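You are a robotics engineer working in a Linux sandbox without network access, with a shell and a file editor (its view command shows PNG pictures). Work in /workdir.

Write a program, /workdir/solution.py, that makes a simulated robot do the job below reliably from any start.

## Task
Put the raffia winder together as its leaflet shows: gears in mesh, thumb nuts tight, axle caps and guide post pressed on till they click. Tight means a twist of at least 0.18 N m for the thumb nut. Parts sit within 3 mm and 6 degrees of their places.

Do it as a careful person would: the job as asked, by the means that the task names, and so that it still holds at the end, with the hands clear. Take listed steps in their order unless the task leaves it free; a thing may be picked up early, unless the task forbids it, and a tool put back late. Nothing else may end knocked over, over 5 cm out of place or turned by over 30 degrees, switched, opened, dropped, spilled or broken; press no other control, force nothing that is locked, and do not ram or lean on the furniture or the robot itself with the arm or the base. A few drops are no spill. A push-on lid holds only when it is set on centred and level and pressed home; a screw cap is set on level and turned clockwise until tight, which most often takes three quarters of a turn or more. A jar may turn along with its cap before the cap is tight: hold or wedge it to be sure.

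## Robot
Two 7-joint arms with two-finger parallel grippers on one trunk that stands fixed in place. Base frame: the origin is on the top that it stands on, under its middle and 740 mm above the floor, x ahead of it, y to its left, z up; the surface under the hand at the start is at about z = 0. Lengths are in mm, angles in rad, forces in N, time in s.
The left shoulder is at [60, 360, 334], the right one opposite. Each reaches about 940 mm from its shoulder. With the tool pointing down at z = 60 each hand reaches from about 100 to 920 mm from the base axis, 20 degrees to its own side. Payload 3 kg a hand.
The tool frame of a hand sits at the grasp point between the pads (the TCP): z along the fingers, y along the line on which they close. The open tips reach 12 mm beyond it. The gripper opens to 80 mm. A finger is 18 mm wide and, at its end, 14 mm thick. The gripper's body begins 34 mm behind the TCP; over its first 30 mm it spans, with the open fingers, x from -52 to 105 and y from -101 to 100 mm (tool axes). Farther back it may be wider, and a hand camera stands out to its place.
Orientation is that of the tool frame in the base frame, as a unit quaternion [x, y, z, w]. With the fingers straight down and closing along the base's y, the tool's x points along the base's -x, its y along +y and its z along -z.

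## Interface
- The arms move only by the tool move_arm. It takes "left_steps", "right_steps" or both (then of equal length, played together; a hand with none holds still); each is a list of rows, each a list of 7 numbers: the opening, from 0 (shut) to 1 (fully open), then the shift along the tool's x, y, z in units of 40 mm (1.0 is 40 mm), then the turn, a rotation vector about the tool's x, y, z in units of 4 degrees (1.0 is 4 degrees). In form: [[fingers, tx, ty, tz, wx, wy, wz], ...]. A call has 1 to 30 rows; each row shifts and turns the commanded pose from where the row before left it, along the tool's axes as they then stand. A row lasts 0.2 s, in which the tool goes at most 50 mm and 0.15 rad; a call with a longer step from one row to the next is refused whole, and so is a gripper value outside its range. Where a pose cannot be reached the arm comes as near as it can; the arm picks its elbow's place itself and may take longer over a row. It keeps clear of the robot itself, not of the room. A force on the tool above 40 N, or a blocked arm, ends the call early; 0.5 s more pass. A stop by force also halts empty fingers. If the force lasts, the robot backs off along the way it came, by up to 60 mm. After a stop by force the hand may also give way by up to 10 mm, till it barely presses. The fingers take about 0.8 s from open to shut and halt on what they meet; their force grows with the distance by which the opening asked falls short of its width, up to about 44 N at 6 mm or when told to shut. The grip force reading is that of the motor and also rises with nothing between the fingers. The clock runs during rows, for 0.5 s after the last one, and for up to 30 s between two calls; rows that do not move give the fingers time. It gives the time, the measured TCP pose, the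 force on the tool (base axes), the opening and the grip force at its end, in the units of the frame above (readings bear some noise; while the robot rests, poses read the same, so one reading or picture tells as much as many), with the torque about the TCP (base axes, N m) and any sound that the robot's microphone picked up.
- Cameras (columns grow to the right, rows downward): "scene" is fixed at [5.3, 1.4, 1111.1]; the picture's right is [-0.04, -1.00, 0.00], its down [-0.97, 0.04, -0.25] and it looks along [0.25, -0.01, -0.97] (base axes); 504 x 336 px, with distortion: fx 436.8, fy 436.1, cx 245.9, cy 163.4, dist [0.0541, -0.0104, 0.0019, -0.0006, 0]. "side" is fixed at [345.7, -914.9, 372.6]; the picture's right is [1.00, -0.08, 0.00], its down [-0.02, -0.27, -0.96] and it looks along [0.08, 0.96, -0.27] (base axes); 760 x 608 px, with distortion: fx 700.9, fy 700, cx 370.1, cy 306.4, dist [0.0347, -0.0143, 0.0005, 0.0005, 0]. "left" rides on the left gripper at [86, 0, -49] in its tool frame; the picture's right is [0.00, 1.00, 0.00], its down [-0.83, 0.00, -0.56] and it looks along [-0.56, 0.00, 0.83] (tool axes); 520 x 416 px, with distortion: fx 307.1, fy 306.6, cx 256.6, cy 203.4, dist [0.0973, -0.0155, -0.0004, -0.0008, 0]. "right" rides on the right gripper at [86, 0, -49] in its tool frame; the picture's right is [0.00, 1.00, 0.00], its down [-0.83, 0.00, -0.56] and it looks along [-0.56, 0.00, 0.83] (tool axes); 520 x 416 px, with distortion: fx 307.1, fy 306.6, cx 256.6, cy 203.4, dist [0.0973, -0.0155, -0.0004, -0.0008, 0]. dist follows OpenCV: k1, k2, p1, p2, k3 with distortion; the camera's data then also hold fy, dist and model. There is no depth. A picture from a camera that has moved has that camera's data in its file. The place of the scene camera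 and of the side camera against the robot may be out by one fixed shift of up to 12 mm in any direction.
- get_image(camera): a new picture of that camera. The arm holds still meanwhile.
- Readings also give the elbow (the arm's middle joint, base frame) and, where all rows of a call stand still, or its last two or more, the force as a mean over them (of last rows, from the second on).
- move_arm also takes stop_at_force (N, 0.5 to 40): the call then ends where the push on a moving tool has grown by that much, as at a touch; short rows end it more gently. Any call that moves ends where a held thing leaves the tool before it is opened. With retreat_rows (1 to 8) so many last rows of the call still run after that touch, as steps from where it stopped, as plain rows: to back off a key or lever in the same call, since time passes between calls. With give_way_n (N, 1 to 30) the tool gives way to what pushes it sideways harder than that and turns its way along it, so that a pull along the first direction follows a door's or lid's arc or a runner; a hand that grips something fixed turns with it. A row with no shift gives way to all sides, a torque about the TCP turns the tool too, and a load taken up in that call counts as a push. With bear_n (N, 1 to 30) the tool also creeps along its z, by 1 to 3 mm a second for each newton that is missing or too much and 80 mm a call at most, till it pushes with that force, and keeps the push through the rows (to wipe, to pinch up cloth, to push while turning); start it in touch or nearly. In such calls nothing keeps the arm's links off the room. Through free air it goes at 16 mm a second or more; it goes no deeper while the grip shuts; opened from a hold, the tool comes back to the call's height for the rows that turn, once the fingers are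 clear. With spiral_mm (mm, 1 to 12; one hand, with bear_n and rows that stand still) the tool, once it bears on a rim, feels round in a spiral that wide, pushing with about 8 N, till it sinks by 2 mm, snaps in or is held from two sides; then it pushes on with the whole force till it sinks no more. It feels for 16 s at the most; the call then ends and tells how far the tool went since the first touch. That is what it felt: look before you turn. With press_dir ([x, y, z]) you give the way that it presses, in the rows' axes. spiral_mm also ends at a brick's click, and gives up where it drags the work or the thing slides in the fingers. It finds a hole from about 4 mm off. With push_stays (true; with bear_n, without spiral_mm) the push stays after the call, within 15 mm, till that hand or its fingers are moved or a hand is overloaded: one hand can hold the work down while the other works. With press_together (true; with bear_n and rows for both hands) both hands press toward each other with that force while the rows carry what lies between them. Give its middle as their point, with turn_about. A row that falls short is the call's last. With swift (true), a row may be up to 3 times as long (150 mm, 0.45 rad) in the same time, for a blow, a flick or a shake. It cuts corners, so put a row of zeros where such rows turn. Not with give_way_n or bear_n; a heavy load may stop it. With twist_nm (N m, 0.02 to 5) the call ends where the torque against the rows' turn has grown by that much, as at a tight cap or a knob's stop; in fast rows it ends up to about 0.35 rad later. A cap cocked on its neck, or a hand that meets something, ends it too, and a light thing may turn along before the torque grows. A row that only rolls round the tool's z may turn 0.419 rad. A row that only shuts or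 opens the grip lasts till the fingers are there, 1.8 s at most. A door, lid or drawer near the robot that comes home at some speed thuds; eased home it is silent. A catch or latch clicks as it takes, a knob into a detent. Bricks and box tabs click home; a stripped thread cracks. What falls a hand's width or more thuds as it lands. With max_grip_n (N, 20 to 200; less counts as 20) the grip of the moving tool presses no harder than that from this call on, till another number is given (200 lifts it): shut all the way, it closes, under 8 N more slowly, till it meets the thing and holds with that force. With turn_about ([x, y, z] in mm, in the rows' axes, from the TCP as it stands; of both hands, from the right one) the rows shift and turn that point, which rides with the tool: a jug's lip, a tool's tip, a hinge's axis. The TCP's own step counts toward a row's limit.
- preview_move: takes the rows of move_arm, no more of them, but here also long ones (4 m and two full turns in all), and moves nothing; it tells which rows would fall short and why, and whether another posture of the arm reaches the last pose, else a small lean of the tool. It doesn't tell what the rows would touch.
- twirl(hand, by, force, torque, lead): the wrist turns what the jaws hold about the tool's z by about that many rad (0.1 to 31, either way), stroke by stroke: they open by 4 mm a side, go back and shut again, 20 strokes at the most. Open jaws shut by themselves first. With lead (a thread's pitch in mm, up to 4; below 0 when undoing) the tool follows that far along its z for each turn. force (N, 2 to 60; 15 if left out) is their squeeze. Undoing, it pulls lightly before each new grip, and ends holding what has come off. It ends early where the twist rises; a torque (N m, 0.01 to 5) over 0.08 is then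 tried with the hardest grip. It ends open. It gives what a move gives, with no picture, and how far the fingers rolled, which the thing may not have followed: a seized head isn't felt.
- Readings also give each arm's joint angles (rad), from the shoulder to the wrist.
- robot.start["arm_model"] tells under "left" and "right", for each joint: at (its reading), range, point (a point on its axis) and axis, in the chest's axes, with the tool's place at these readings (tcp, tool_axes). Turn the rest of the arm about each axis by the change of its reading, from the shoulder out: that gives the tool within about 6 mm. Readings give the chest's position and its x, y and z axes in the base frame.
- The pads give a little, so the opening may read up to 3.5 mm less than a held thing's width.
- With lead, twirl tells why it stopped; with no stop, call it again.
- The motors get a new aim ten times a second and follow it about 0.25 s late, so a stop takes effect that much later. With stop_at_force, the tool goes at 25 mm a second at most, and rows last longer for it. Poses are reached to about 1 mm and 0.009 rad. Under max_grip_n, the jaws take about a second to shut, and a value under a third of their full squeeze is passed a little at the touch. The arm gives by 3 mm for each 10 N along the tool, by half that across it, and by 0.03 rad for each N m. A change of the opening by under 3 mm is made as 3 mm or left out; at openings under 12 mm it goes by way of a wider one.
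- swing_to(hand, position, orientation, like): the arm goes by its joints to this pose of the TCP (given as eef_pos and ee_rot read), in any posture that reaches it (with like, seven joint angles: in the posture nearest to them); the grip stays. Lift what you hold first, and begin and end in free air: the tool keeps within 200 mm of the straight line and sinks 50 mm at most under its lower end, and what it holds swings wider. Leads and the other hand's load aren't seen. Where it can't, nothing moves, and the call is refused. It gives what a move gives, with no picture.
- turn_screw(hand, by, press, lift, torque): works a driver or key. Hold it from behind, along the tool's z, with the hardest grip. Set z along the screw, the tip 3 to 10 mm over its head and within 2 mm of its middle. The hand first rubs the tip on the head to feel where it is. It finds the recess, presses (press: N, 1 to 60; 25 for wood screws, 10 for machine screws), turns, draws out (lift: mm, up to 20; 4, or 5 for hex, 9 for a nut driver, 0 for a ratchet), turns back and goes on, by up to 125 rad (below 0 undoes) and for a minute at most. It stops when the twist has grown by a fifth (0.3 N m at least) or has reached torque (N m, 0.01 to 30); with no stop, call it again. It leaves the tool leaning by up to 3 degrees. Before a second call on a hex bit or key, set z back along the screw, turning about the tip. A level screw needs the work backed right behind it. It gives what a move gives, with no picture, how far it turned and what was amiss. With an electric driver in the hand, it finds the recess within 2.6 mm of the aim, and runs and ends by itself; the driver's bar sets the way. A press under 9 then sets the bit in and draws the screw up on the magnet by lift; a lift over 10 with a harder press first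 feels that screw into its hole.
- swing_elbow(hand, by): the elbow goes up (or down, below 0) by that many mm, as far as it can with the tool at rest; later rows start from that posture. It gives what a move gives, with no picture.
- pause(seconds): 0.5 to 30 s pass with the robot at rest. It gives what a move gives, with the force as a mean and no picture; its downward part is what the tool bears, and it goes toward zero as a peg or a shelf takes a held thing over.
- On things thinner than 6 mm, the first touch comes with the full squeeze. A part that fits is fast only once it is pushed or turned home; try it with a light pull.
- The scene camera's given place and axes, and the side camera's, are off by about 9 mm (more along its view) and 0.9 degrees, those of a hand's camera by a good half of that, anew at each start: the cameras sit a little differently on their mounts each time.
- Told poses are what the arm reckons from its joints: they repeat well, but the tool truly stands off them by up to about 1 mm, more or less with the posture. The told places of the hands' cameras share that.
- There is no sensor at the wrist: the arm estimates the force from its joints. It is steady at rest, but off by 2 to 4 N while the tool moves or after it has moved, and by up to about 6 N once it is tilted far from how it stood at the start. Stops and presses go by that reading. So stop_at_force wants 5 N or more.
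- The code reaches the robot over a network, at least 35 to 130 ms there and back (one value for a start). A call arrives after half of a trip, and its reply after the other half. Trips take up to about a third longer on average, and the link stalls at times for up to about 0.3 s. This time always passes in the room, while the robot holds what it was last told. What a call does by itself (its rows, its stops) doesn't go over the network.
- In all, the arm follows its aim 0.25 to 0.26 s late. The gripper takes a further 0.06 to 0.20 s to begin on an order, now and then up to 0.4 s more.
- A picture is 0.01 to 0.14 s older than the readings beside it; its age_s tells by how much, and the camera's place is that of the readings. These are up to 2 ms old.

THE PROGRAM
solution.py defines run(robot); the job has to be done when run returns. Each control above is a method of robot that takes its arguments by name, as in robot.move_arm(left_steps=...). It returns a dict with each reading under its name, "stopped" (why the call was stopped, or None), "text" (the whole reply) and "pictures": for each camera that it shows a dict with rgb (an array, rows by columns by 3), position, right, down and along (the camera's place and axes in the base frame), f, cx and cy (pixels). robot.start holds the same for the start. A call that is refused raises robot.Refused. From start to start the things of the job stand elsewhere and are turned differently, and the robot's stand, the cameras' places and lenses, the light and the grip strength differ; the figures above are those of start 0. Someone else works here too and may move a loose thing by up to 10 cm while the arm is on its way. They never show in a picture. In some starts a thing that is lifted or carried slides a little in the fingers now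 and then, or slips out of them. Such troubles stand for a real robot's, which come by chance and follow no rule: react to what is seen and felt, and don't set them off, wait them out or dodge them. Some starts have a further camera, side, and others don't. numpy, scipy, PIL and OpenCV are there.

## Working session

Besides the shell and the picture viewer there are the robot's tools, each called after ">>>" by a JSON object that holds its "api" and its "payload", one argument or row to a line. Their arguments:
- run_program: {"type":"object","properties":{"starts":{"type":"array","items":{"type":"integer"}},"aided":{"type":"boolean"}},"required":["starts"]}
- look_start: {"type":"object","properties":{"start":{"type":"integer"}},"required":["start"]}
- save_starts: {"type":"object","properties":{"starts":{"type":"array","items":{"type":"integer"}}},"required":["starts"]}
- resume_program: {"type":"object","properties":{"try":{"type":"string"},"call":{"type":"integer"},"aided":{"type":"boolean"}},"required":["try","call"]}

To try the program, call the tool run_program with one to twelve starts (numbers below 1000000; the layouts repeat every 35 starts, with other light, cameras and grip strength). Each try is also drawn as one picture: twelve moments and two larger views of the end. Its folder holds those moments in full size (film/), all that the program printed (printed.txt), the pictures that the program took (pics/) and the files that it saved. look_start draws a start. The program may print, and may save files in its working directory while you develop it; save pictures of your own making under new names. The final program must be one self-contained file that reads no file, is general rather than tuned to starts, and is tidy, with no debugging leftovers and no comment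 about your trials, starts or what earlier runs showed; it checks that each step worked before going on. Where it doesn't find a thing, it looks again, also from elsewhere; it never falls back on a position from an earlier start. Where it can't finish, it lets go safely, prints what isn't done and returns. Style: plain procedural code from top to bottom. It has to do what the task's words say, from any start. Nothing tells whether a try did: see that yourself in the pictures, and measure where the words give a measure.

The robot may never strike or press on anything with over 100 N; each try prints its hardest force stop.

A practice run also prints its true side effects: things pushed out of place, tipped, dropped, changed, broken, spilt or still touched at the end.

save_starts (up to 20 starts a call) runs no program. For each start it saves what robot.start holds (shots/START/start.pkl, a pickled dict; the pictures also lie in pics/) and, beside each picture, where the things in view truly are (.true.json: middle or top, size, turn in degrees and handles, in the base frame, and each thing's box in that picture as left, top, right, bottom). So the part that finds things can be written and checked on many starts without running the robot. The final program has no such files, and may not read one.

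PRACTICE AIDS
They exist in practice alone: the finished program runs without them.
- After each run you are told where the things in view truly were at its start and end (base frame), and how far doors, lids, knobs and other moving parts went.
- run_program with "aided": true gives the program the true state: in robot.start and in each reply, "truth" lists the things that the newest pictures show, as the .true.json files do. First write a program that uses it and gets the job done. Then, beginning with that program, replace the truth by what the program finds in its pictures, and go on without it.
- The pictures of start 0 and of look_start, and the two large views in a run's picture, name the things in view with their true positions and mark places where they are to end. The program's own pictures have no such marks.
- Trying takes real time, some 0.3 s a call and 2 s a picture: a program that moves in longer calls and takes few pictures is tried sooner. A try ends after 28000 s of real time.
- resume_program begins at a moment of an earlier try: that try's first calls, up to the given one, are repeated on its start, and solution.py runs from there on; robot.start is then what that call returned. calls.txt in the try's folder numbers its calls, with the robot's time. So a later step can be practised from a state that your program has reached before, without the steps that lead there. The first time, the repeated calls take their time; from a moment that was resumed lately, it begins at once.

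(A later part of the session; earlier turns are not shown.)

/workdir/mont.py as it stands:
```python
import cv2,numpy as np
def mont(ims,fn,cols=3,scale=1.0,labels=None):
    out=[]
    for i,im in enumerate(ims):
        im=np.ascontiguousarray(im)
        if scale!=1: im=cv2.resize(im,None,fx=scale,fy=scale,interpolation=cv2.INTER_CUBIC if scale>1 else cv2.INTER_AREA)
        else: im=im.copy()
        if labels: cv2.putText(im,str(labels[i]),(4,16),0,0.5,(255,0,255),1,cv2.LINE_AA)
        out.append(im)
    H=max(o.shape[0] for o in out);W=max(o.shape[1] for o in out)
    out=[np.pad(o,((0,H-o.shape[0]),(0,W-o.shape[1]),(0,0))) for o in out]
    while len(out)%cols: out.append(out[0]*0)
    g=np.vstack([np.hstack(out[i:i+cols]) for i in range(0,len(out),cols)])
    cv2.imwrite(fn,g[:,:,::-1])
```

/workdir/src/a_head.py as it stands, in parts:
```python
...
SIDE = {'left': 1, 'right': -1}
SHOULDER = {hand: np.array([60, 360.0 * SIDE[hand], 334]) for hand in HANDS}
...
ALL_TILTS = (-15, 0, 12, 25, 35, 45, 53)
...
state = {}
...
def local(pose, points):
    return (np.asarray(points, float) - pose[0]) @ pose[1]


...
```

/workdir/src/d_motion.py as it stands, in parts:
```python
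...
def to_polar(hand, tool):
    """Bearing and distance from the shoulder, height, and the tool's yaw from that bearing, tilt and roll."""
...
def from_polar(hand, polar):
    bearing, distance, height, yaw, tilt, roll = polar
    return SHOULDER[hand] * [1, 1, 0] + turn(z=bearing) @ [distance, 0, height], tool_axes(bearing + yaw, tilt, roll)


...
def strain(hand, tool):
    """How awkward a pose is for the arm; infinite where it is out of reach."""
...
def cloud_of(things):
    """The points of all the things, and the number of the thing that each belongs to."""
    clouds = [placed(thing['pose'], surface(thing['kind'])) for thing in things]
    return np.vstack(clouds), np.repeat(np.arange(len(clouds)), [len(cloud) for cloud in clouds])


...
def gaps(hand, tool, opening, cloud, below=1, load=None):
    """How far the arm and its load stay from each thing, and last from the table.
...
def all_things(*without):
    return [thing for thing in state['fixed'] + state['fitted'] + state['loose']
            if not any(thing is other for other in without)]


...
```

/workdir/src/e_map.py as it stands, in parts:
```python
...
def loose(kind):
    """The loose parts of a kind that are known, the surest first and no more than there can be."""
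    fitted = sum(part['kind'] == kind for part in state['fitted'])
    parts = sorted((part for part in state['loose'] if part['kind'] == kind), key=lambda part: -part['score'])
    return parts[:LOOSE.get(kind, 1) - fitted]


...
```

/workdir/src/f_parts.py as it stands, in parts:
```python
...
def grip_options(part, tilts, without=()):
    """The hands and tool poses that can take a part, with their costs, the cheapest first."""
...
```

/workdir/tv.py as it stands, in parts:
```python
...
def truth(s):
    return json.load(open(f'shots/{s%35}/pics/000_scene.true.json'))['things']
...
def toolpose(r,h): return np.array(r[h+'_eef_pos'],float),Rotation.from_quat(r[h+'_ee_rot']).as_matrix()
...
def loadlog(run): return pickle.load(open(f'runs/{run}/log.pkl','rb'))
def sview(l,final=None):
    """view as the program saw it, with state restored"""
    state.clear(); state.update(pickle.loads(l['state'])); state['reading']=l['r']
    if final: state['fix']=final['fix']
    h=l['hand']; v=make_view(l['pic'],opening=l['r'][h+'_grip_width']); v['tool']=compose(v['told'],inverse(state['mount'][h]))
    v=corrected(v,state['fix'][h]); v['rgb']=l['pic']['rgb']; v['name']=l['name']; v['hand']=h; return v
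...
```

```bash
cd /workdir; cat src/g_steps.py; cat dev.py; cat mk.py; cat tv.py
```

```text
# ------------------------------------------------------------------------------ fitting the parts

def job_for(place, height, yaws=range(0, 360, 15), along=None, **more):
    """Where a part is to sit: on the pin at this place of the base, its underside at this height."""
    seats = [compose(state['kit']['right'], upright([0, place if along is None else along, height], yaw)) for yaw in yaws]
    top = PINS[place][1] if place in PINS else 18
    return {'seats': seats, 'tip': top, 'entry': top, 'lowest': top - PALM_ROOM, 'tilts': (0, 12, 25), **more}


def bring_over(hand, job):
    """Takes the held part to just above its pin and measures part and base there; gives the seat, or None."""
    load = state['load'][hand]
    for _, seat in seat_options(hand, load['kind'], load['grip'], job, cloud_of(all_things()), {})[:5]:
        seat = compose(state['kit'][hand], compose(inverse(state['kit']['right']), seat))
        if travel(hand, hover(seat, load['grip'], job)):
            view = look(hand)
            check_grip(hand, view)
            held = dict(kind=load['kind'], pose=compose(view['tool'], load['grip']))
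            kit, _ = fit_pose([view], 'base', state['kit'][hand], np.array([0.5, 0.5, 0.2, 0, 0, 0.1]),
                              state['fitted'] + state['loose'] + [held])
            return compose(kit, compose(inverse(state['kit'][hand]), seat))
    return None


def underside(hand):
    return placed(tool_pose(hand), state['load'][hand]['grip'][0])[2]


def lower(hand, seat, job):
    """Feels the held part down its pin, circling on the tip and turning on teeth or a square; tells if it is down."""
    grip, twists, spirals = state['load'][hand]['grip'], list(job.get('twists', ())), [2.5, 4]
    above = compose(shifted(seat, UP * (job['entry'] + 4 - seat[0][2])), inverse(grip))
    move(hand, [hover(seat, grip, job)], step=12)
    if not move(hand, [above], step=5, rest=1, stop_at_force=14)['stopped']:
        settle(hand, above)
    depth = tool_at(seat, grip, job['lowest'] + 1.5)[0][2]
    while tool_pose(hand)[0][2] > depth + 3:
        tool = tool_pose(hand)
        move(hand, [shifted(tool, UP * (depth - 1.5 - tool[0][2]))], step=3, stop_at_force=14)
        part = compose(tool_pose(hand), grip)
        if tool_pose(hand)[0][2] < depth + 3:
            break
        if part[0][2] < job['entry'] - 4 and twists:
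            lifted = [shifted(part, 3 * UP), (part[0] + 3 * UP, turn(z=twists.pop(0)) @ seat[1])]
            move(hand, [compose(pose, inverse(grip)) for pose in lifted], step=12, rest=1)
        elif spirals:
            move(hand, [], rest=2, bear_n=9, spiral_mm=spirals.pop(0), press_dir=(-UP @ tool[1]).tolist())
        else:
            move(hand, [shifted(tool_pose(hand), UP * (job['tip'] + 14 - underside(hand)))], step=10)
            return False
    return True


def rolls(opening, *angles):
    """Rows that only roll the tool; positive angles are clockwise from above."""
    return [[opening / 80, 0, 0, 0, 0, 0, angle / 4] for angle in angles]


def screw(hand, seat):
    """Spins a thumb nut down with a light grip, then turns it with a firm one until the twist stops it twice running."""
    end = seat[0] + UP * (TIPS - 2), turn(z=-48) @ tool_pose(hand)[1]
    move(hand, [end])
    stroke = rolls(34, 0, -24, -24, -24, -24) + rolls(22.5, 0, 24, 24, 24, 24)
    for spins in (8, 1, 1, 1, 1, 2, 2):
        for _ in range(spins):
            call('move_arm', **{hand + '_steps': 3 * stroke})
        stops = 0
        for _ in range(2):
            call('move_arm', **{hand + '_steps': rolls(34, 0, -24, -24, 0, 0, 6, 6, 0) + rolls(0, 0, 0, 0)})
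            reply = call('move_arm', **{hand + '_steps': rolls(0, *[3] * 12)}, twist_nm=TIGHT)
            stops += 'torque' in str(reply['stopped']) and grip_width(hand) > 20
            left_over = turn_vector(tool_pose(hand)[1].T @ end[1])[2]
            call('move_arm', **{hand + '_steps': rolls(34, 0, 0, left_over / 3, left_over / 3, left_over / 3)})
        if stops == 2:
            return
    raise Trouble('a thumb nut does not get tight')


def press(hand):
    """Presses the held cap or post on, the second time harder, until it clicks."""
    for force in (22, 34):
        if not state['clicked']:
            move(hand, [shifted(tool_pose(hand), -20 * UP)], step=2, stop_at_force=force)
            move(hand, [], rest=2)


def push_home(hand, top):
    """Presses on the top of a cap or the post with the shut fingertips until it clicks."""
    above = top + UP * (TIPS + 20), tool_pose(hand)[1]
    set_opening(hand, 0)
    for _ in range(2):
        if not state['clicked']:
            move(hand, [above], step=20, rest=1)
            move(hand, [shifted(above, -42 * UP)], step=4, stop_at_force=39)
            move(hand, [above], step=10)
    move(hand, [shifted(above, 25 * UP)], step=20)
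    set_opening(hand, 40)


def on_pin(view, kind, seat, rises):
    """The pose, so far above its seat, at which a view best shows a part on its pin, and its outline's match."""
    yaws = np.linspace(-180, 180, 9) / SHAPES[kind]['teeth'] if 'teeth' in SHAPES[kind] else [0]
    pose, _ = search_pose([view], kind, seat, mesh([0], [0], rises), yaws, all_things())
    freedom = np.array([0.4, 0.4, 0.5, 0, 0, 4 * ('period' in SHAPES[kind])])
    return fit_pose([view], kind, pose, freedom, all_things())


def confirm(hand, kind, seat):
    """Looks whether a part sits on its seat, if need be also from elsewhere, and lists it as fitted if so."""
    for yaws in (None, (0, 40, -40), (-80, 80, -40)):
        view = view_of(seat[0], 220, yaws) if yaws else look(hand)
        if view:
            pose, match = on_pin(view, kind, seat, range(-2, 3))
            higher, higher_match = on_pin(view, kind, seat, range(6, 19))
            if match > 0.25 and (match > higher_match or higher[0][2] < seat[0][2] + 4):
                state['fitted'].append(dict(kind=kind, pose=pose, score=match))
                return True
    return False


def put_back(hand):
    """Stands the held part on the nearest free place of the table."""
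    load = state['load'][hand]
    part = dict(kind=load['kind'], pose=compose(tool_pose(hand), load['grip']))
    set_down(hand, best_spot(part, hand, load['grip'], part['pose'][0], lambda moved: 0)[1])


def install(kind, job):
    """One attempt to take a part from the table to its seat; tells whether it sits there."""
    hand = fetch(kind, job)
    state['clicked'] = False
    for _ in range(2):
        seat = bring_over(hand, job)
        if seat and lower(hand, seat, job):
            break
    else:
        put_back(hand)
        return False
    if kind in PRESSED:
        press(hand)
    part = let_go(hand)
    if kind == 'nut':
        screw(hand, seat)
    rise(hand, max(job['tip'], seat[0][2] + height_of(kind)))
    seat = upright(seat[0] - UP * job.get('sinks', 0), yaw_of(part['pose'][1]))
    if kind in PRESSED and not state['clicked']:
        push_home(hand, seat[0] + UP * height_of(kind))
        if not state['clicked']:
            raise Trouble(f'the {kind} does not click')
    return confirm(hand, kind, seat)


def fit(kind, job):
    """Fits a part, beginning anew if it jams or is lost on the way."""
    for _ in range(5):
        try:
            if install(kind, job):
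                return
        except Slip as slip:
            print(f'Looking for it again: {slip}.')
    raise Trouble(f'the {kind} does not get to its seat')


def yaw_on_base(kind):
    part = next(part for part in state['fitted'] if part['kind'] == kind)
    return yaw_of(state['kit']['right'][1].T @ part['pose'][1])


def meshing_yaws(kind, neighbour):
    """The yaws at which a gear's gaps take the teeth of the gear before it."""
    own, other = (360 / SHAPES[gear]['teeth'] for gear in (kind, neighbour))
    phase = (yaw_on_base(neighbour) + 90) / other
    return 90 + (0.5 - phase + np.arange(SHAPES[kind]['teeth'])) * own


def job_of(kind, place):
    if kind in ('bush', 'spool'):
        return job_for(place, 18)
    if kind == 'small gear':
        return job_for(place, 28, [90, -90])
    if kind == 'middle gear':
        return job_for(place, 28, meshing_yaws(kind, 'small gear'), twists=(2.5, -2.5, 5, -5, 7.5, -7.5, 10, -10))
    if kind == 'large gear':
        yaws = [yaw for yaw in meshing_yaws(kind, 'middle gear') if abs(wrap(yaw, 90)) <= 9]
        return job_for(place, 28, yaws, twists=(2, -2, 4, -4, 6, -6, 8, -8))
    if kind == 'pillar':
        return job_for(place, 18, entry=52.5)
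    if kind == 'guard':
        return job_for(place, 46, [0], along=-53, entry=52.5, lowest=0)
    if kind == 'nut':
        return job_for(place, 58, tilts=(0,), swing=(-48, 48), sinks=6)
    if kind == 'wheel':
        return job_for(place, 53.7, [-90 + wrap(yaw_on_base('large gear'), 90)], twists=(2, -2, 4, -4, 6, -6))
    if kind == 'reel':
        return job_for(place, 53.5, entry=126, twists=(12, 24, 36, 48, 60, 72, 84))
    if kind == 'core':
        return job_for(place, 59, entry=106)
    if kind == 'flange':
        return job_for(place, 107)
    if kind == 'cap':
        return job_for(place, PINS[place][1] - 8, tilts=(0,), lowest=0, sinks=4.5)
    return job_for(place, 4, tilts=(0,), entry=13, sinks=4)


STEPS = [('bush', TALL_AXLE), ('bush', SHORT_AXLE), ('bush', MEDIUM_AXLE), ('small gear', TALL_AXLE),
         ('middle gear', SHORT_AXLE), ('large gear', MEDIUM_AXLE), ('pillar', NEAR_STUD), ('pillar', FAR_STUD),
         ('guard', TALL_AXLE), ('nut', FAR_STUD), ('nut', NEAR_STUD), ('wheel', MEDIUM_AXLE), ('reel', TALL_AXLE),
         ('core', TALL_AXLE), ('flange', TALL_AXLE), ('cap', TALL_AXLE), ('cap', MEDIUM_AXLE), ('spool', WOODEN_PIN),
         ('post', POST_HOLE)]


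def begin(robot):
    state.clear()
    state.update({'robot': robot, 'reading': robot.start, 'fitted': [], 'last seen': {}, 'no good': [], 'mount': {},
                  'fix': dict.fromkeys(HANDS, np.zeros(6)), 'opening': dict.fromkeys(HANDS, 80), 'clicked': False,
                  'load': dict.fromkeys(HANDS), 'parked': dict.fromkeys(HANDS, False)})
    for hand in HANDS:
        state['mount'][hand] = compose(inverse(tool_pose(hand)), make_view(robot.start['pictures'][hand])['told'])


def withdraw(hand):
    """Leaves a hand empty and clear of the work."""
    try:
        if state['load'][hand]:
            put_back(hand)
        park(hand)
    except (Trouble, state['robot'].Refused) as trouble:
        print(f'The {hand} hand stays where it is: {trouble}.')


def run(robot):
    begin(robot)
    try:
        survey()
        for kind, place in STEPS:
            fit(kind, job_of(kind, place))
        print('The winder is put together.')
    except (Trouble, robot.Refused) as trouble:
        print(f'Stopped: {trouble}. Not fitted:', ', '.join(kind for kind, _ in STEPS[len(state['fitted']):]))
    for hand in HANDS:
        withdraw(hand)


# DEV ONLY
import pickle, base64, traceback, time
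np.set_printoptions(suppress=True, precision=1, linewidth=200)
DEV = dict(n=0, log=[], tag='', cpu=0)
NAME={'brass bush':'bush','hand wheel':'wheel','card core':'core','top flange':'flange','small raffia spool':'spool','thumb nut':'nut','gear guard':'guard'}
def say(*a):
    with open('dev.txt', 'a') as f: print(f'[{DEV["n"]}]', *a, file=f)
def _wrap(name, after=None, before=None):
    f = globals().get(name)
    if f is None: return
    def g(*a, **k):
        pre = before(*a, **k) if before else None
        r = f(*a, **k)
        if after: after(r, pre, *a, **k)
        return r
    globals()[name] = g
def _truth(kind, near):
    T = DEV.get('truth') or []
    T = T['things'] if isinstance(T, dict) else T
    L = [x for x in T if NAME.get(x['name'], x['name']) == kind]
    if not L: return None
    x = min(L, key=lambda x: np.linalg.norm(np.array(x['centre']) - near))
    return x
def _err(kind, pose):
    x = _truth(kind, pose[0])
    if x is None: return ''
    c = placed(pose, [0, 0, height_of(kind) / 2])
    s = f'err {c - np.array(x["centre"])} tilt {x["tilt"]}'
    if 'period' in SHAPES[kind]:
        s += f' yawerr {wrap(yaw_of(pose[1]) - x["yaw"] - (11.25 if kind == "middle gear" else 90 if kind == "guard" else 0), 360 / SHAPES[kind].get("teeth", 2 if kind=="guard" else 4)):.1f}'
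    return s
def _call(r, pre, control, **k):
    DEV['n'] += 1
    if control == 'get_image':
        DEV['truth'] = r.get('truth')
        DEV['log'].append(dict(name=f'{DEV["n"]} {DEV["tag"]}', hand=k['camera'], pic=r['pictures'][k['camera']], truth=r.get('truth'),
                               r={a: b for a, b in state['reading'].items() if a != 'pictures'},
                               state=pickle.dumps({a: b for a, b in state.items() if a not in ('robot', 'reading')})))
    elif control == 'preview_move':
        if 'every row' not in r['text']: say('PREVIEW', r['text'][:160].replace('\n', ' '))
    else:
        extra = [l for l in r['text'].split('\n') if not l.startswith(('left_', 'right_', 't:', 'chest', 'left joints', 'right joints', 'stop', 'truth'))]
        h = k.get('hand') or ('left' if 'left_steps' in k else 'right')
        if r['stopped'] or extra or DEV.get('verbose'):
            say(' ', control[:5], h[0], tool_pose(h)[0], 'F', np.array(r[h + '_force']), 'Mz', r[h + '_moment'][2], 'w', r[h + '_grip_width'], '|', (r['stopped'] or '')[11:95], '|', ' '.join(extra)[:300])
        if abs(r[h + '_joint angles'][2]) > 0.9 and abs(DEV.get('q3' + h, 0)) <= 0.9: say('ELBOW', h, np.array(r[h + '_joint angles']), r[h + '_elbow'])
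        DEV['q3' + h] = r[h + '_joint angles'][2]
def _d(h, t):
    c = to_polar(h, t); return f'{h[0]}{c[1]:.0f} y{c[3]:.0f} t{c[4]:.0f} ro{c[5]:.0f}'
_wrap('call', _call)
_wrap('pick_up', lambda r, pre, part, hand, tool: say('pick', part['kind'], part['pose'][0], _d(hand, tool), 'score', round(part['score'], 2), r, 'w', grip_width(hand), _err(part['kind'], part['pose'])))
def _cg(r, pre, hand, view):
    load = state['load'][hand]
    if not load: return
    say('grip', np.round(r, 2), 'moved', load['grip'][0] - pre[0], turn_vector(load['grip'][1] @ pre[1].T), _err(load['kind'], compose(view['tool'], load['grip'])))
_wrap('check_grip', _cg, lambda hand, view: state['load'][hand]['grip'])
_wrap('bring_over', lambda r, pre, hand, job: say('over', _d(hand, tool_pose(hand)), *(('seat', r[0], 'shift', (r[0] - job['seats'][0][0])) if r else ('NONE',))))
_wrap('lower', lambda r, pre, hand, seat, job: say('lowered', r, round(underside(hand), 1), 'off', (placed(tool_pose(hand), state['load'][hand]['grip'][0]) - seat[0])[:2]))
def _conf(r, pre, hand, kind, seat):
    say('confirm', r, 'seat yaw', round(yaw_of(seat[1]), 1))
_wrap('on_pin', lambda r, pre, view, kind, seat, rises: say('on pin', r[0][0] - seat[0], 'yaw', round(yaw_of(r[0][1]), 1), 'match', round(r[1], 2), _err(kind, r[0])))
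_wrap('confirm', _conf)
_wrap('set_down', lambda r, pre, hand, job: say('set down', state['loose'][-1]['pose'][0]))
_wrap('search_for', None, lambda kinds: say('search', [k for k in kinds if missing(k) > 0], [(p['kind'], round(p['score'], 2)) for p in state['loose'] if p['score'] < SURE]))
_wrap('calibrate_hand', lambda r, pre, hand, kit: say('calib', hand, r[0], r[1][0], round(yaw_of(r[1][1]), 2), len(r[2])))
_wrap('survey', lambda r, pre: say('survey', 'leaflet', [local(state['kit']['right'], f['pose'][0]) for f in state['fixed'] if f['kind'] == 'leaflet'], ' '.join(f'{p["kind"]}:{p["score"]:.2f}' for p in state['loose'])))
def _save(i):
    pickle.dump(dict({a: b for a, b in state.items() if a not in ('robot', 'reading')}, n=DEV['n'], i=i), open(f'state_{i}.pkl', 'wb'))
def _fit_before(kind, *a):
    i = len(state['fitted']); _save(i); DEV['tag'] = kind
    say('=====', i, kind, 't', state['reading']['t'])
    if i >= UNTIL: raise KeyboardInterrupt
_wrap('fit', None, _fit_before)
_run = run
def run(robot):
    global survey, STEPS
    if RESUME:
        saved = pickle.loads(base64.b64decode(RESUME))
        DEV['n'] = saved.pop('n'); STEPS = STEPS[saved.pop('i'):]
        survey = lambda: state.update(saved)
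        def _begin(robot): state.update(robot=robot, reading=robot.start, clicked=False)
        globals()['begin'] = _begin
    try:
        _run(robot)
    except KeyboardInterrupt:
        pass
    except Exception:
        print(traceback.format_exc()[-1500:])
    finally:
        say('end t', state['reading']['t'], 'cpu', round(time.process_time()))
        pickle.dump(DEV['log'], open('log.pkl', 'wb'))
# python mk.py [until] [run_dir step] ; extra.py is appended when present and EXTRA=1
import sys,os,base64,pickle
src=''.join(open('src/'+f).read() for f in sorted(os.listdir('src')) if f.endswith('.py'))
if sys.argv[1:2]==['final']: open('solution.py','w').write(src); sys.exit()
until=int(sys.argv[1]) if len(sys.argv)>1 else 99
res=''
if len(sys.argv)>3:
    b=open(f'runs/{sys.argv[2]}/state_{sys.argv[3]}.pkl','rb').read();res=base64.b64encode(b).decode();print('resume at call',pickle.loads(b)['n'])
extra=open('extra.py').read() if os.environ.get('EXTRA') else ''
open('solution.py','w').write(src+extra+open('dev.py').read()+f'\nUNTIL={until}\nRESUME={res!r}\n'+("DEV['verbose']=1\n" if os.environ.get('V') else ''))
import os,pickle,json,time,sys
exec(''.join(open('src/'+f).read() for f in sorted(os.listdir('src')) if f.endswith('.py')))
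from mont import mont
np.set_printoptions(suppress=True,precision=2,linewidth=200)
def truth(s):
    return json.load(open(f'shots/{s%35}/pics/000_scene.true.json'))['things']
def truekit(s):
    g=[x for x in truth(s) if x['name']=='gear guard'][0];R=turn(z=g['yaw']+90)
    return np.array([*g['centre'][:2],0])-R@[115,0,0],R
def toolpose(r,h): return np.array(r[h+'_eef_pos'],float),Rotation.from_quat(r[h+'_ee_rot']).as_matrix()
def lview(l):
    h=l['hand']
    v=make_view(l['pic']) if h=='scene' else make_view(l['pic'],toolpose(l['r'],h),l['r'][h+'_grip_width'])
    v['rgb']=l['pic']['rgb'];v['name']=l['name'];v['hand']=h;return v
def draw(v,X,scale=1,col=(0,255,0),im=None):
    if im is None: im=cv2.resize(v['rgb'],None,fx=scale,fy=scale,interpolation=cv2.INTER_CUBIC)
    for u in project(v,X): cv2.circle(im,(int(round((u[0]+.5)*scale-.5)),int(round((u[1]+.5)*scale-.5))),int(scale>1.4),col,-1)
    return im
def drawthing(v,kind,pose,scale=1,im=None,col=(0,255,0)):
    return draw(v,placed(pose,edges_in(v,kind,pose)[0]),scale,col,im)
NAME={'brass bush':'bush','hand wheel':'wheel','card core':'core','top flange':'flange','small raffia spool':'spool','thumb nut':'nut','gear guard':'guard'}
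def trueparts(T):
    out=[]
    for x in T:
        k=NAME.get(x['name'],x['name'])
        if k in SHAPES: out.append(dict(kind=k,pose=upright([*x['centre'][:2],x['foot_top_z'][0]],x['yaw']+(11.25 if k=='middle gear' else 90 if k=='guard' else 0)),tilt=x['tilt']))
    return out
def loadlog(run): return pickle.load(open(f'runs/{run}/log.pkl','rb'))
def sview(l,final=None):
    """view as the program saw it, with state restored"""
    state.clear(); state.update(pickle.loads(l['state'])); state['reading']=l['r']
    if final: state['fix']=final['fix']
    h=l['hand']; v=make_view(l['pic'],opening=l['r'][h+'_grip_width']); v['tool']=compose(v['told'],inverse(state['mount'][h]))
    v=corrected(v,state['fix'][h]); v['rgb']=l['pic']['rgb']; v['name']=l['name']; v['hand']=h; return v
def nview(run,l):
    """view with state restored and the camera calibrated anew"""
    F=pickle.load(open('fix24.pkl','rb'));s=int(run.split('start')[1])
    if not run.startswith('024'): return sview(l)
    v=sview(l,dict(fix={h:F[s,h][0] for h in HANDS}));state['kit']={h:F[s,h][1] for h in HANDS};return v
def crop(v,im,centre,scale,half=110):
    u=(project(v,np.array(centre))*scale).astype(int);h=int(half*scale)
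    im=np.pad(im,((h,h),(h,h),(0,0)));u=np.clip(u,0,[im.shape[1]-2*h,im.shape[0]-2*h]);return im[u[1]:u[1]+2*h,u[0]:u[0]+2*h]
def nearest_truth(l,kind,pos):
    T=l['truth'];T=T['things'] if isinstance(T,dict) else T or []
    T=[x for x in T if NAME.get(x['name'],x['name'])==kind]
    return min(T,key=lambda x:np.linalg.norm(np.array(x['centre'])-pos)) if T else None
```

```bash
cd /workdir; ls runs | tail -30; ls runs/026_start8; cat runs/026_start8/printed.txt; cat pr.sh; sh pr.sh 026_start8 200 | grep -v PREVIEW | tail -50
```

```text
021_start0
022_start0
023_start0
024_start1
024_start10
024_start11
024_start12
024_start2
024_start3
024_start4
024_start5
024_start6
024_start7
024_start8
024_start9
025_start2
025_start6
025_start9
026_start12
026_start13
026_start14
026_start18
026_start2
026_start23
026_start28
026_start4
026_start5
026_start6
026_start7
026_start8
calls.txt
dev.txt
film
film.png
log.pkl
pics
printed.txt
solution.py
state_0.pkl
state_1.pkl
state_10.pkl
state_2.pkl
state_3.pkl
state_4.pkl
state_5.pkl
state_6.pkl
state_7.pkl
state_8.pkl
state_9.pkl
Looking for it again: the bush slipped from the fingers.
Looking for it again: the bush slipped from the fingers.
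Looking for it again: the nut slipped from the fingers.
Stopped: a thumb nut does not get tight. Not fitted: nut, wheel, reel, core, flange, cap, cap, spool, post
f=runs/$1/dev.txt; [ -f $f ] || f=runs/$1/printed.txt
sed 's/the force on the tool changed by as much as was asked[^|]*/FORCE /; s/move_ //; s/ | *| *$//; s/ | $//; s/row [0-9]* ([a-z]* hand): //; s/it sank and bears again[^|]*/SANK /; s/the [a-z]* tool went since the first touch/went/; s/  */ /g; s/\[ /[/g' $f | grep -v 'swing .*out of reach' | cut -c1-${2:-170}
[259] ===== 6 pillar t 481.0
[265] pick pillar [296.5 -82.2 0. ] l501 y32 t0 ro0 score 0.84 True w 17.1 
[268] grip 0.78 moved [0.6 -0. -0.2] [0. -0. -0.] 
[268] over l473 y2 t-0 ro0 seat [384.9 16.9 18.3] shift [0.3 -0.7 0.3]
[272] lowered True 18.4 off [0.6 -0.3]
[275] on pin [0.3 -0.1 -0.1] yaw -14.9 match 0.71 
[275] on pin [0.5 -0.2 5.8] yaw -14.9 match 0.31 
[275] confirm True seat yaw -14.9
[275] ===== 7 pillar t 503.5
[281] pick pillar [123.4 177.1 -0.1] l196 y11 t35 ro0 score 0.82 True w 16.8 
[284] grip 0.78 moved [0.5 -0.1 0.1] [-0. 0. 0.] 
[287] set down [199.9 19.6 0. ]
[293] pick pillar [200.3 19.2 -0. ] l368 y38 t0 ro0 score 1 True w 15.9 
[297] grip 0.77 moved [0.3 -0.1 -0.4] [-0. -0. -0.] 
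[297] over l642 y-30 t-0 ro0 seat [385.1 -194.1 18.3] shift [0.3 -1.7 0.3]
[300] l [385. -194.7 47.4] F [1.5 1.6 2.2] Mz 0.01 w 15.9 | FORCE
[300] lowered True 18.4 off [0.1 0.2]
[303] on pin [0.5 -0. -0. ] yaw -60.1 match 0.82 
[303] on pin [0.4 -0.1 6. ] yaw -60.1 match 0.33 
[303] confirm True seat yaw -60.1
[303] ===== 8 guard t 551.1
[309] pick guard [459.6 361.2 -0.1] l383 y32 t0 ro0 score 1 True w 43.2 
[312] grip 0.6 moved [0.3 -0. -0.3] [-0. 0. -0.1] 
[312] over l536 y-37 t-0 ro-0 seat [384.7 -88.1 46. ] shift [0. -0.6 0. ]
[316] l [384.6 -68.5 64.7] F [0.6 3.2 2.2] Mz -0.11 w 43.2 | FORCE
[317] l [384.5 -67.1 59.4] F [1. 1.9 1.7] Mz -0.09 w 43.2 | SANK | went: [0.0, 1.2, -5.4]
[317] lowered True 46.6 off [-0.2 0.5]
[320] on pin [-0. -0. 1.9] yaw 0.1 match 0.89 
[320] on pin [-0. 0.3 3.3] yaw 0.1 match 0.86 
[320] confirm True seat yaw 0.2
[320] ===== 9 nut t 589.6
[326] pick nut [229.9 -99.2 -0.5] l490 y25 t0 ro0 score 0.81 True w 24.9 
[329] grip 0.56 moved [0.1 -0. 0. ] [0. -0. -0.] 
[329] over l642 y-15 t-0 ro0 seat [385.1 -193.5 58.3] shift [0.3 -1. 0.3]
[332] lowered True 57.3 off [0.1 -0.6]
[344] l [384.8 -193.7 70. ] F [0.4 1. 1.7] Mz -0.18 w 24.9 | the torque grew by the amount asked; the commanded pose is now th
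[347] l [384.7 -193.4 69.8] F [-0.5 1.1 0.7] Mz -0.19 w 24.6 | the torque grew by the amount asked; the commanded pose is now th
[350] on pin [-0.2 -0.5 0.3] yaw -30.0 match 0.64 
[350] on pin [-0.3 -0.3 10.4] yaw -30.0 match 0.2 
[350] confirm True seat yaw -30.0
[350] ===== 10 nut t 703.5
[359] pick nut [347.5 -414.9 -0.1] r293 y11 t12 ro0 score 0.77 True w 24.6 
[361] r [421.2 -460.9 83.9] F [-0.4 0.6 0.7] Mz 0.06 w 0.0 | the held thing left the tool; the commanded pose is now the meas
[361] search ['nut'] []
[370] pick nut [340. -451.9 -0.1] r299 y3 t0 ro0 score 0.86 True w 24.6 
[374] grip 0.55 moved [-0.7 -0.1 3.9] [-0.1 -2.2 0. ] 
[374] over r500 y55 t-0 ro-0 seat [385.3 17.4 58.3] shift [0.7 -0.1 0.3]
[377] lowered True 57.4 off [-0.3 0.8]
[413] r [385. 17.1 68.6] F [0.8 0.4 -0.5] Mz -0.46 w 24.3 | the torque grew by the amount asked; the commanded pose is now t
[439] end t 1042.5 cpu 123
```

View /workdir/start0/pics/000_side.png

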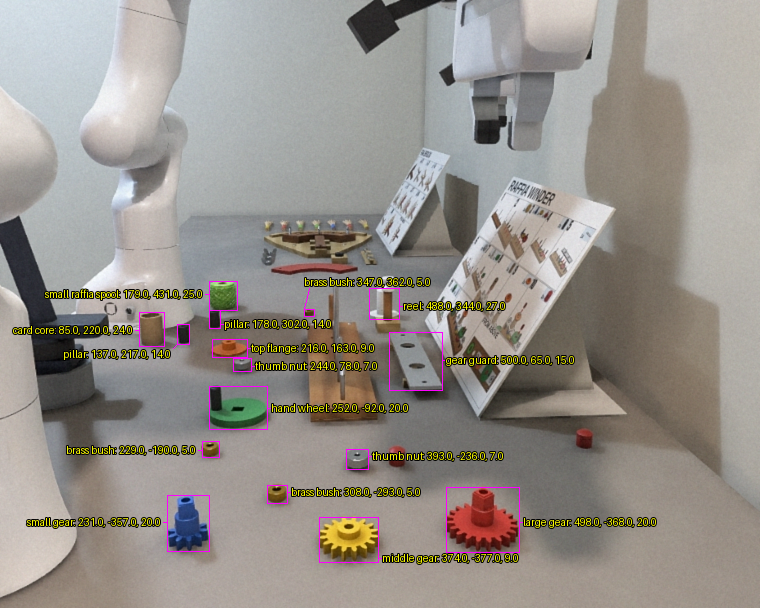

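```bash
cd /workdir; for r in runs/024_* runs/025_* runs/026_*; do b=$(basename $r); sh pr.sh $b 190 | grep -v PREVIEW | grep -B2 -A3 'held thing left' | sed "s/^/$b /" | grep -v 'on pin\|confirm\|=====' ; done | cut -c1-170
```

```text
024_start2 [232] r [491.8 -77.3 83.9] F [-0.8 -1.8 3.1] Mz 0.16 w 0.0 | the held thing left the tool; the commanded pose is now the meas
024_start2 Looking for it again: the guard slipped from the fingers.
024_start2 [232] search ['guard'] []
024_start2 Stopped: no guard is to be seen. Not fitted: guard, nut, nut, wheel, reel, core, flange, cap, cap, spool, post
024_start3 [301] pick nut [446.6 -319.3 -0.4] r385 y-6 t0 ro0 score 0.78 True w 24.4 err [0.6 0.7 -0.6] tilt 0
024_start3 [303] r [442.1 -320.7 128.1] F [-1.3 0.4 0. ] Mz -0.08 w 0.0 | the held thing left the tool; the commanded pose is now the meas
024_start3 Looking for it again: the nut slipped from the fingers.
024_start3 [303] search ['nut'] []
024_start3 [312] pick nut [461.2 -376.1 -0.2] r402 y152 t0 ro0 score 0.74 True w 24.4 err [0.2 -0.1 -0.4] tilt 180
024_start8 [109] l [486. -75.8 82. ] F [0.7 0.7 1.7] Mz -0.04 w 15.3 | the held thing left the tool; the commanded pose is now the measu
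024_start8 Looking for it again: the guard slipped from the fingers.
024_start8 [113] l [492.7 104.3 20.7] F [-0.8 3.1 4.8] Mz -0.01 w 30.9 | FORCE
024_start8 [114] pick bush [489.3 106.2 0.1] l502 y-15 t0 ro0 score 0.81 False w 30.9 err [-1.7 -1.8 -0.2] tilt 0
024_start9 [168] pick pillar [171.7 55.7 0. ] r431 y-15 t0 ro0 score 0.8 True w 17.2 err [-0.3 -0.3 -0. ] tilt 0
024_start9 [170] r [383.4 16.1 129.6] F [-2.4 1. -0.2] Mz -0.1 w 0.0 | the held thing left the tool; the commanded pose is now the meas | heard: thud
024_start9 Looking for it again: the pillar slipped from the fingers.
024_start9 [177] pick pillar [205.3 179.4 0.2] r560 y-45 t0 ro0 score 0.74 True w 16.8 err [-0.7 -0.6 0.1] tilt 0
024_start9 [180] grip 0.74 moved [0.1 -0.1 0.1] [-0. -0. 0.] err [-0.9 0.3 0.6] tilt 0
025_start9 [143] shut w 43.9 err [-0.6 -1.6 -0.5] -90.0 0 [12.0, 17.0]
025_start9 [145] lifted w 43.9 err [-0.9 -1.2 -0.6] -90.0 0 [71.0, 76.0]
025_start9 [146] r [369.1 -123.8 172.4] F [-1. -0.9 -0.4] Mz 0.0 w 28.7 | the held thing left the tool; the commanded pose is now the meas
025_start9 [148] waved w 0.0 err [242.8 28.4 57.8] -99.0 3 [9.0, 25.0]
025_start9 [151] waved w 0.0 err [243.4 28.2 56.7] -99.0 3 [9.0, 25.0]
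025_start9 [151] end t 215.2 cpu 32
026_start2 [393] pick cap [274.5 -309.8 -0.5] r221 y-13 t25 ro0 score 0.88 True w 16.6 
026_start2 [395] r [219.8 -16.8 130.2] F [0.8 -3.4 1.3] Mz -0.08 w 0.0 | the held thing left the tool; the commanded pose is now the mea | heard: thud
026_start2 [401] pick cap [192.8 -211.6 -0.6] r201 y-3 t25 ro0 score 0.89 True w 16.9 
026_start2 [404] grip 0.73 moved [-0.1 -0.1 0.3] [0. -0. -0.] 
026_start2 [405] r [220.8 -17.9 19. ] F [1. -3.6 3.8] Mz 0.02 w 16.9 | FORCE
026_start23 [303] pick nut [217. -232.7 -0.1] r204 y6 t25 ro0 score 0.8 True w 24.7 err [0. 0.3 -0.3] tilt 0
026_start23 [305] r [368. -321.9 84.8] F [1.3 -1.7 1.6] Mz -0.18 w 0.0 | the held thing left the tool; the commanded pose is now the meas
026_start23 [305] search ['nut'] []
026_start23 [314] pick nut [325.8 -338.6 -0.5] r269 y-5 t12 ro0 score 0.85 True w 24.8 err [-1.2 0.4 -0.7] tilt 180
026_start23 [317] grip 0.41 moved [0.8 -0. 0.4] [-0. 0. 0.] err [-1.4 0.4 -1.5] tilt 180
026_start5 [254] pick nut [442.7 -39.8 0. ] r500 y140 t-15 ro0 score 0.78 True w 24.8 err [0.7 -0.8 -0.2] tilt 0
026_start5 [256] r [241.1 62.2 163.2] F [-1.2 0. 1.7] Mz 0.02 w 0.0 | the held thing left the tool; the commanded pose is now the mea | heard: thud
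026_start5 [256] search ['nut'] []
026_start5 [271] pick nut [252.3 59.6 -0.1] r461 y-50 t0 ro0 score 0.81 True w 24.5 err [-0.7 0.6 -0.3] tilt 0
026_start5 [275] grip 0.11 moved [0. 0. 0.] [0. 0. 0.] err [-0.3 -0.4 -0.7] tilt 0
026_start7 [254] r [-83.7 -54.7 77.6] F [1. -0.7 1. ] Mz 0.0 w 0.0 | the held thing left the tool; the commanded pose is now the meas
026_start7 [261] pick nut [147. -221.3 -0.2] r165 y-13 t35 ro0 score 0.8 True w 24.9 err [1. 0.7 -0.4] tilt 0
026_start7 [264] grip 0.62 moved [0.7 0. 0.3] [0. -0. -0.] err [0.3 0.9 -1.4] tilt 1
026_start7 [265] r [259.1 -156.2 19.9] F [-0.8 -0.5 2.3] Mz 0.31 w 24.9 | FORCE
026_start8 [84] set down [260.1 -180.1 0. ]
026_start8 [93] pick bush [259.7 -181.3 -0.1] l577 y10 t12 ro0 score 1 True w 17.4 err [0.7 -0.3 -0.5] tilt 0
026_start8 [95] l [325.3 -138.8 131.4] F [0.1 2.2 1.5] Mz 0.08 w 0.0 | the held thing left the tool; the commanded pose is now the measu
026_start8 [101] pick guard [500.3 -35.6 12.6] l614 y-45 t0 ro4 score 1 True w 43.5 err [0.3 -0.6 0.1] tilt 0 yawerr 0.1
026_start8 [105] grip 0.78 moved [0.2 -0.2 -0.2] [0. 0.1 0.1] err [-0.6 0.5 0.4] tilt 0 yawerr -0.4
026_start8 [106] l [497.6 381.4 14.9] F [1.3 1.2 1.2] Mz 0.0 w 43.5 | FORCE
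026_start8 --
026_start8 [120] set down [339.6 220.2 0. ]
026_start8 [126] pick bush [341. 219.8 0.1] l313 y12 t12 ro0 score 1 True w 17.7 err [0. -0.2 -0.2] tilt 0
026_start8 [128] l [353.9 204.4 170.6] F [1.5 1.2 3.1] Mz 0.0 w 0.0 | the held thing left the tool; the commanded pose is now the measu | heard: thud
026_start8 [128] search ['bush'] []
026_start8 [162] ELBOW right [0.4 -0.2 1. 2.5 0.1 1.3 -0.1] [16.1, -302.9, 652.9]
026_start8 [171] pick bush [352.6 223. 0.1] l323 y-5 t12 ro0 score 0.83 True w 16.8 
026_start8 --
026_start8 [359] pick nut [347.5 -414.9 -0.1] r293 y11 t12 ro0 score 0.77 True w 24.6 
026_start8 [361] r [421.2 -460.9 83.9] F [-0.4 0.6 0.7] Mz 0.06 w 0.0 | the held thing left the tool; the commanded pose is now the meas
026_start8 [361] search ['nut'] []
026_start8 [370] pick nut [340. -451.9 -0.1] r299 y3 t0 ro0 score 0.86 True w 24.6 
026_start8 [374] grip 0.55 moved [-0.7 -0.1 3.9] [-0.1 -2.2 0. ] 
```

```bash
cd /workdir; python - <<'E'
import pickle,json
from tv import *
L=loadlog('026_start8')
l=L[-1]
T=l['truth'];T=T['things'] if isinstance(T,dict) else T
for l in L[-6:]:
    T=l['truth'];T=T['things'] if isinstance(T,dict) else T
    print(l['name'],[ (x['centre'],x['tilt']) for x in T if x['name']=='thumb nut'])
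print(T[0])
for x in truth(0): print(x['name'],x.get('size'))
E
```

```text
329 nut []
350 nut []
356 nut []
364 nut []
367 nut []
374 nut []Traceback (most recent call last):
  File "<stdin>", line 9, in <module>
IndexError: list index out of range
```

```bash
cd /workdir; sh pr.sh 026_start7 170 | grep -v PREVIEW | tail -32; grep -c PREVIEW runs/026_start7/dev.txt; cat sim.py; ls shots/7/pics
```

```text
[285] pick nut [259.1 -159.8 -0. ] l557 y69 t0 ro0 score 1 False w 26.0 err [0.1 0.2 -30.2] tilt 1
[289] pick nut [259.1 -159.8 -0. ] l557 y-21 t0 ro0 score 1 False w 26.0 err [0.1 0.2 -30.2] tilt 1
[293] pick nut [259.1 -159.8 -0. ] l557 y-6 t0 ro0 score 1 False w 26.0 err [0.1 0.2 -30.2] tilt 1
[297] pick nut [259.1 -159.8 -0. ] l557 y-186 t0 ro0 score 1 False w 26.0 err [0.1 0.2 -30.2] tilt 1
[301] pick nut [259.1 -159.8 -0. ] l557 y-111 t0 ro0 score 1 False w 26.0 err [0.1 0.2 -30.2] tilt 1
[305] pick nut [259.1 -159.8 -0. ] l557 y-171 t0 ro0 score 1 False w 26.0 err [0.1 0.2 -30.2] tilt 1
[309] pick nut [259.1 -159.8 -0. ] l557 y9 t0 ro0 score 1 False w 26.0 err [0.1 0.2 -30.2] tilt 1
[313] pick nut [259.1 -159.8 -0. ] l557 y24 t12 ro0 score 1 False w 26.0 err [0.1 0.2 -30.2] tilt 1
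[317] pick nut [259.1 -159.8 -0. ] l557 y39 t12 ro0 score 1 False w 26.0 err [0.1 0.2 -30.2] tilt 1
[321] pick nut [259.1 -159.8 -0. ] l557 y9 t12 ro0 score 1 False w 26.0 err [0.1 0.2 -30.2] tilt 1
[325] pick nut [259.1 -159.8 -0. ] l557 y-6 t12 ro0 score 1 False w 26.0 err [0.1 0.2 -30.2] tilt 1
[329] pick nut [259.1 -159.8 -0. ] l557 y54 t12 ro0 score 1 False w 26.0 err [0.1 0.2 -30.2] tilt 1
[333] pick nut [259.1 -159.8 -0. ] l557 y69 t12 ro0 score 1 False w 26.0 err [0.1 0.2 -30.2] tilt 1
[341] pick nut [259.9 -161. -0. ] l556 y-156 t12 ro0 score 1 True w 24.7 err [0.9 -1. -0.2] tilt 0
[344] grip 0.57 moved [-1. -0. -0.5] [-0. -0.1 0. ] err [0.3 0.4 0.2] tilt 1
[345] l [280.6 -139.9 18.4] F [-0.5 0.5 0.6] Mz -0.06 w 24.5 | FORCE
[347] set down [280.8 -140.1 -0. ]
[353] pick nut [280.7 -139.8 -0.1] l547 y51 t0 ro0 score 1 True w 24.5 err [-0.3 0.2 -0.3] tilt 0
[356] grip 0.69 moved [-0.7 -0. 0.2] [-0. -0. 0.] err [0.8 -0.4 -0.5] tilt 0
[356] over l439 y-20 t-0 ro-0 seat [207.4 -55. 58.2] shift [0.8 0.5 0.2]
[360] lowered True 57.7 off [-1.1 -0.4]
[372] l [206.9 -54.3 67.4] F [-0.9 1.1 0.7] Mz -0.18 w 24.5 | the torque grew by the amount asked; the commanded pose is now th
[375] l [207. -54.3 67. ] F [-2.3 0.1 -0.4] Mz -0.22 w 24.5 | the torque grew by the amount asked; the commanded pose is now th
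[378] on pin [0.3 -0.5 -0.2] yaw 150.0 match 0.62 err [1.8 -0.6 -0.2] tilt 0
[378] on pin [-0. -0.5 9.9] yaw 150.0 match 0.23 err [1.4 -0.5 9.9] tilt 0
[378] confirm True seat yaw 150.0
[378] ===== 10 nut t 775.5
[378] search ['nut'] []
[391] pick nut [-71.7 -53.4 -0.1] r334 y67 t25 ro0 score 0.62 False w 33.8 err [0.3 0.6 -0.3] tilt 0
[391] pick nut [-71.7 -53.4 -0.1] r335 y51 t35 ro0 score 0.62 False w 33.8 err [0.3 0.6 -0.3] tilt 0
[398] pick nut [-73.6 -53.8 0.1] r335 y66 t35 ro0 score 0.8 True w 24.3 err [-1.6 0.2 -0.1] tilt 0
[398] end t 841.7 cpu 296
69
# offline planner check on the true layouts
from tv import *
def setup(s):
    k=truekit(s)
    state.clear()
    state.update({'fitted': [], 'last seen': {}, 'no good': [],'load': dict.fromkeys(HANDS), 'parked': dict.fromkeys(HANDS, False)})
    set_kit(k,compose(k,upright([float(os.environ.get('LX',170)),0,0])))
    P=[dict(p,score=1,eye=UP) for p in trueparts(truth(s)) if p['kind']!='guard']
    state['loose']+=P
def describe(h,t): 
    c=to_polar(h,t);return f'{h[0]}{c[1]:.0f} y{c[3]:.0f}'+(f' t{c[4]:.0f}' if abs(c[4])>1 else '')+(f' ro{c[5]:.0f}' if abs(c[5])>1 else '')
def simulate(s,verbose=False):
    setup(s);out=[];t0=time.time();cur={}
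    for kind,place in STEPS:
        if not loose(kind):
            if 'gear' in kind: state['fitted'].append(dict(kind=kind,pose=job_for(place,28)['seats'][0]))
            continue
        job=job_of(kind,place);note=''
        try:
            for it in range(10):
                part,hand,tool,aside=next_move(kind,job)
                home=next(g for g in (from_polar(hand,[SIDE[hand]*b,d,z,0,0,0]) for b in (55,35,15,-5,-25) for d,z in ((400,330),(340,420))) if gaps(hand,g,80,cloud_of(all_things())).min()>45)
                if not next(routes(hand,home,backed_off(tool),opening_for(part['kind']),cloud_of(all_things()),None),None):
                    state['no good'].append((hand,tool));note+=f' NOWAY[{describe(hand,tool)}]';continue
                grip=grip_between(tool,part);forget(part);k=part['kind']
                j=aside or job
                c,seat=seat_options(hand,k,grip,j,cloud_of(all_things()),{})[0]
                goal=compose(shifted(seat,UP*(30 if aside else job['tip']+14-seat[0][2])),inverse(grip))
                way=next(routes(hand,backed_off(tool),goal,SHAPES[k]['hold'][0],cloud_of(all_things()),dict(kind=k,grip=grip)),None)
                if not aside: break
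                note+=f' via[{k} {describe(hand,tool)} > {describe(hand,goal)} d{np.linalg.norm(seat[0]-part["pose"][0]):.0f}{"" if way else " NOROUTE"}]'
                state['loose'].append(dict(part,pose=seat))
            else: raise Trouble('loop')
        except Trouble as e:
            part=loose(kind)[0]
            out.append(f'{kind} FAIL {e} {local(state["kit"]["left"],part["pose"][0])[:2].round()} {note}');forget(part);state['fitted'].append(dict(kind=kind,pose=job['seats'][0]));continue
        cost=pose_cost(hand,tool,opening_for(kind),cloud_of(all_things()))+c
        line_=f'{kind} {cost:.1f} {describe(hand,tool)} -> {describe(hand,tool_at(seat,grip,job["lowest"]))}'+(f' H {max(p[0][2] for p in way):.0f}' if way else ' NOROUTE')+(f' z{tool[0][2]:.0f}' if kind=='guard' else '')+note
        if verbose or cost>6 or not way or 'NO' in note: out.append(line_)
        elif note: out.append(kind+' via'+''.join('+'+w.split()[0] for w in note.split('via[')[1:] if not w.startswith(kind)))
        state['fitted'].append(dict(kind=kind,pose=seat))
    print(s,f'{time.time()-t0:.0f}s',('\n   ' if verbose else ' | ').join(out),flush=True)
if __name__=='__main__':
    for s in sys.argv[2:]: simulate(int(s),sys.argv[1]=='v')
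000_left.json
000_left.png
000_left.true.json
000_right.json
000_right.png
000_right.true.json
000_scene.json
000_scene.png
000_scene.true.json
000_side.json
000_side.png
000_side.true.json
```

View /workdir/shots/7/pics/000_scene.png

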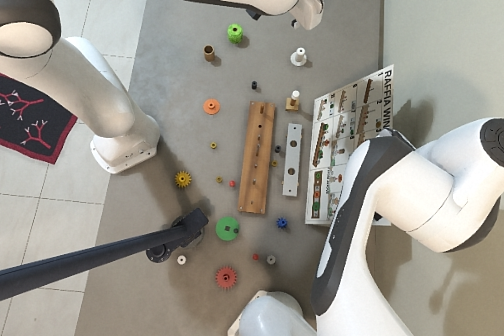

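```bash
cd /workdir; export OMP_NUM_THREADS=1 OPENBLAS_NUM_THREADS=1; cat > q.py <<'E'
from tv import *
L=loadlog('026_start7')
l=L[-1]; v=sview(l); print(l['name'])
kit=state['kit']['right']
print('shoulder in kit',local(kit,SHOULDER['right']),local(kit,SHOULDER['left']))
cloud=cloud_of(all_things())
for hand in ['right']:
  for d,z in ((400,330),(340,420),(280,420),(280,520)):
    print(d,z,[(b,round(gaps(hand,from_polar(hand,[SIDE[hand]*b,d,z,0,0,0]),80,cloud).min())) for b in range(-25,160,15)], strain(hand,from_polar(hand,[0,d,z,0,0,0])))
part=loose('nut')[0]
hand='right'
tool=toolpose(l['r'],hand); print(to_polar(hand,tool))
for c,h,t in grip_options(part,ALL_TILTS)[:8]: print(round(c,1),h,to_polar(h,t))
E
python q.py; grep PREVIEW runs/026_start7/dev.txt | tail -8; tail -12 runs/026_start7/calls.txt | cut -c1-200; cat runs/026_start7/printed.txt
```

```text
395 nut
shoulder in kit [ 111.46 -477.08  334.  ] [-397.45   32.25  334.  ]
400 330 [(-25, 38), (-10, -18), (5, -34), (20, -52), (35, -34), (50, -32), (65, -46), (80, -40), (95, -41), (110, 14), (125, 99), (140, 99), (155, 99)] 0.01264066539861022
340 420 [(-25, 58), (-10, 0), (5, -41), (20, -35), (35, -36), (50, -34), (65, -26), (80, -58), (95, -5), (110, 32), (125, 99), (140, 99), (155, 99)] 0.016673854255085684
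280 420 [(-25, 79), (-10, 20), (5, -1), (20, -42), (35, -54), (50, -48), (65, -47), (80, -18), (95, 7), (110, 58), (125, 99), (140, 99), (155, 99)] 0.0093068016011089
280 520 [(-25, 79), (-10, 20), (5, 0), (20, -31), (35, -39), (50, -35), (65, -34), (80, -12), (95, 7), (110, 58), (125, 99), (140, 99), (155, 99)] 0.04459696087616432
[116.32 341.72  77.4   63.83  35.02  -0.07]
4.4 right [113.6  334.59  19.68  66.4   35.     0.  ]
4.5 left [-107.95  434.55   19.68  -72.05   35.      0.  ]
5.1 left [-107.97  433.98   19.68  -87.03   35.      0.  ]
5.8 right [113.67 335.66  19.51  51.33  45.     0.  ]
6.1 right [113.74 334.96  19.51  66.26  45.     0.  ]
6.3 left [-108.07  434.84   19.51  -71.93   45.      0.  ]
6.6 left [-108.02  435.58   19.51  -56.98   45.      0.  ]
6.7 left [-108.09  434.03   19.51  -86.91   45.      0.  ]
[327] PREVIEW left hand would fall short: row 13, 14, 15, 16, 17, 18 (row 13: the arm would meet the other arm; short by 31.0 mm and 0.0 rad; another posture of the arm reach
[328] PREVIEW left hand would fall short: row 12, 13, 14, 15, 16, 17 (row 12: the arm would meet the other arm; short by 30.0 mm and 0.0 rad; another posture of the arm reach
[329] PREVIEW left hand would fall short: row 14, 15, 16, 17, 18, 19 (row 14: the arm would meet the other arm; short by 19.0 mm and 0.052 rad; another posture of the arm rea
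[330] PREVIEW left hand would fall short: row 13, 14, 15, 16, 17, 18 (row 13: the arm would meet the other arm; short by 63.0 mm and 0.052 rad; another posture of the arm rea
[331] PREVIEW left hand would fall short: row 13, 14, 15, 16, 17, 18 (row 13: the arm would meet the other arm; short by 24.0 mm and 0.0 rad; another posture of the arm reach
[332] PREVIEW left hand would fall short: row 12, 13, 14, 15, 16, 17 (row 12: the arm would meet the other arm; short by 23.0 mm and 0.0 rad; another posture of the arm reach
[333] PREVIEW left hand would fall short: row 15, 16, 17, 18, 19, 20 (row 15: the arm would meet the other arm; short by 29.0 mm and 0.122 rad; another posture of the arm rea
[334] PREVIEW left hand would fall short: row 17, 18, 19, 20, 21, 22, 23 (row 17: the arm would meet the other arm; short by 34.0 mm and 0.14 rad; another posture of the arm 
387 793.1 s move_arm
388 793.2 s get_image
389 794.0 s preview_move
390 797.1 s move_arm
391 797.2 s get_image
392 827.3 s preview_move
393 834.0 s move_arm
394 835.2 s move_arm
395 835.3 s get_image
396 839.1 s move_arm
397 840.4 s move_arm
398 841.7 s move_arm
Looking for it again: the nut slipped from the fingers.
Stopped: the nut cannot be set down. Not fitted: nut, wheel, reel, core, flange, cap, cap, spool, post
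The right hand stays where it is: the nut cannot be set down.
```

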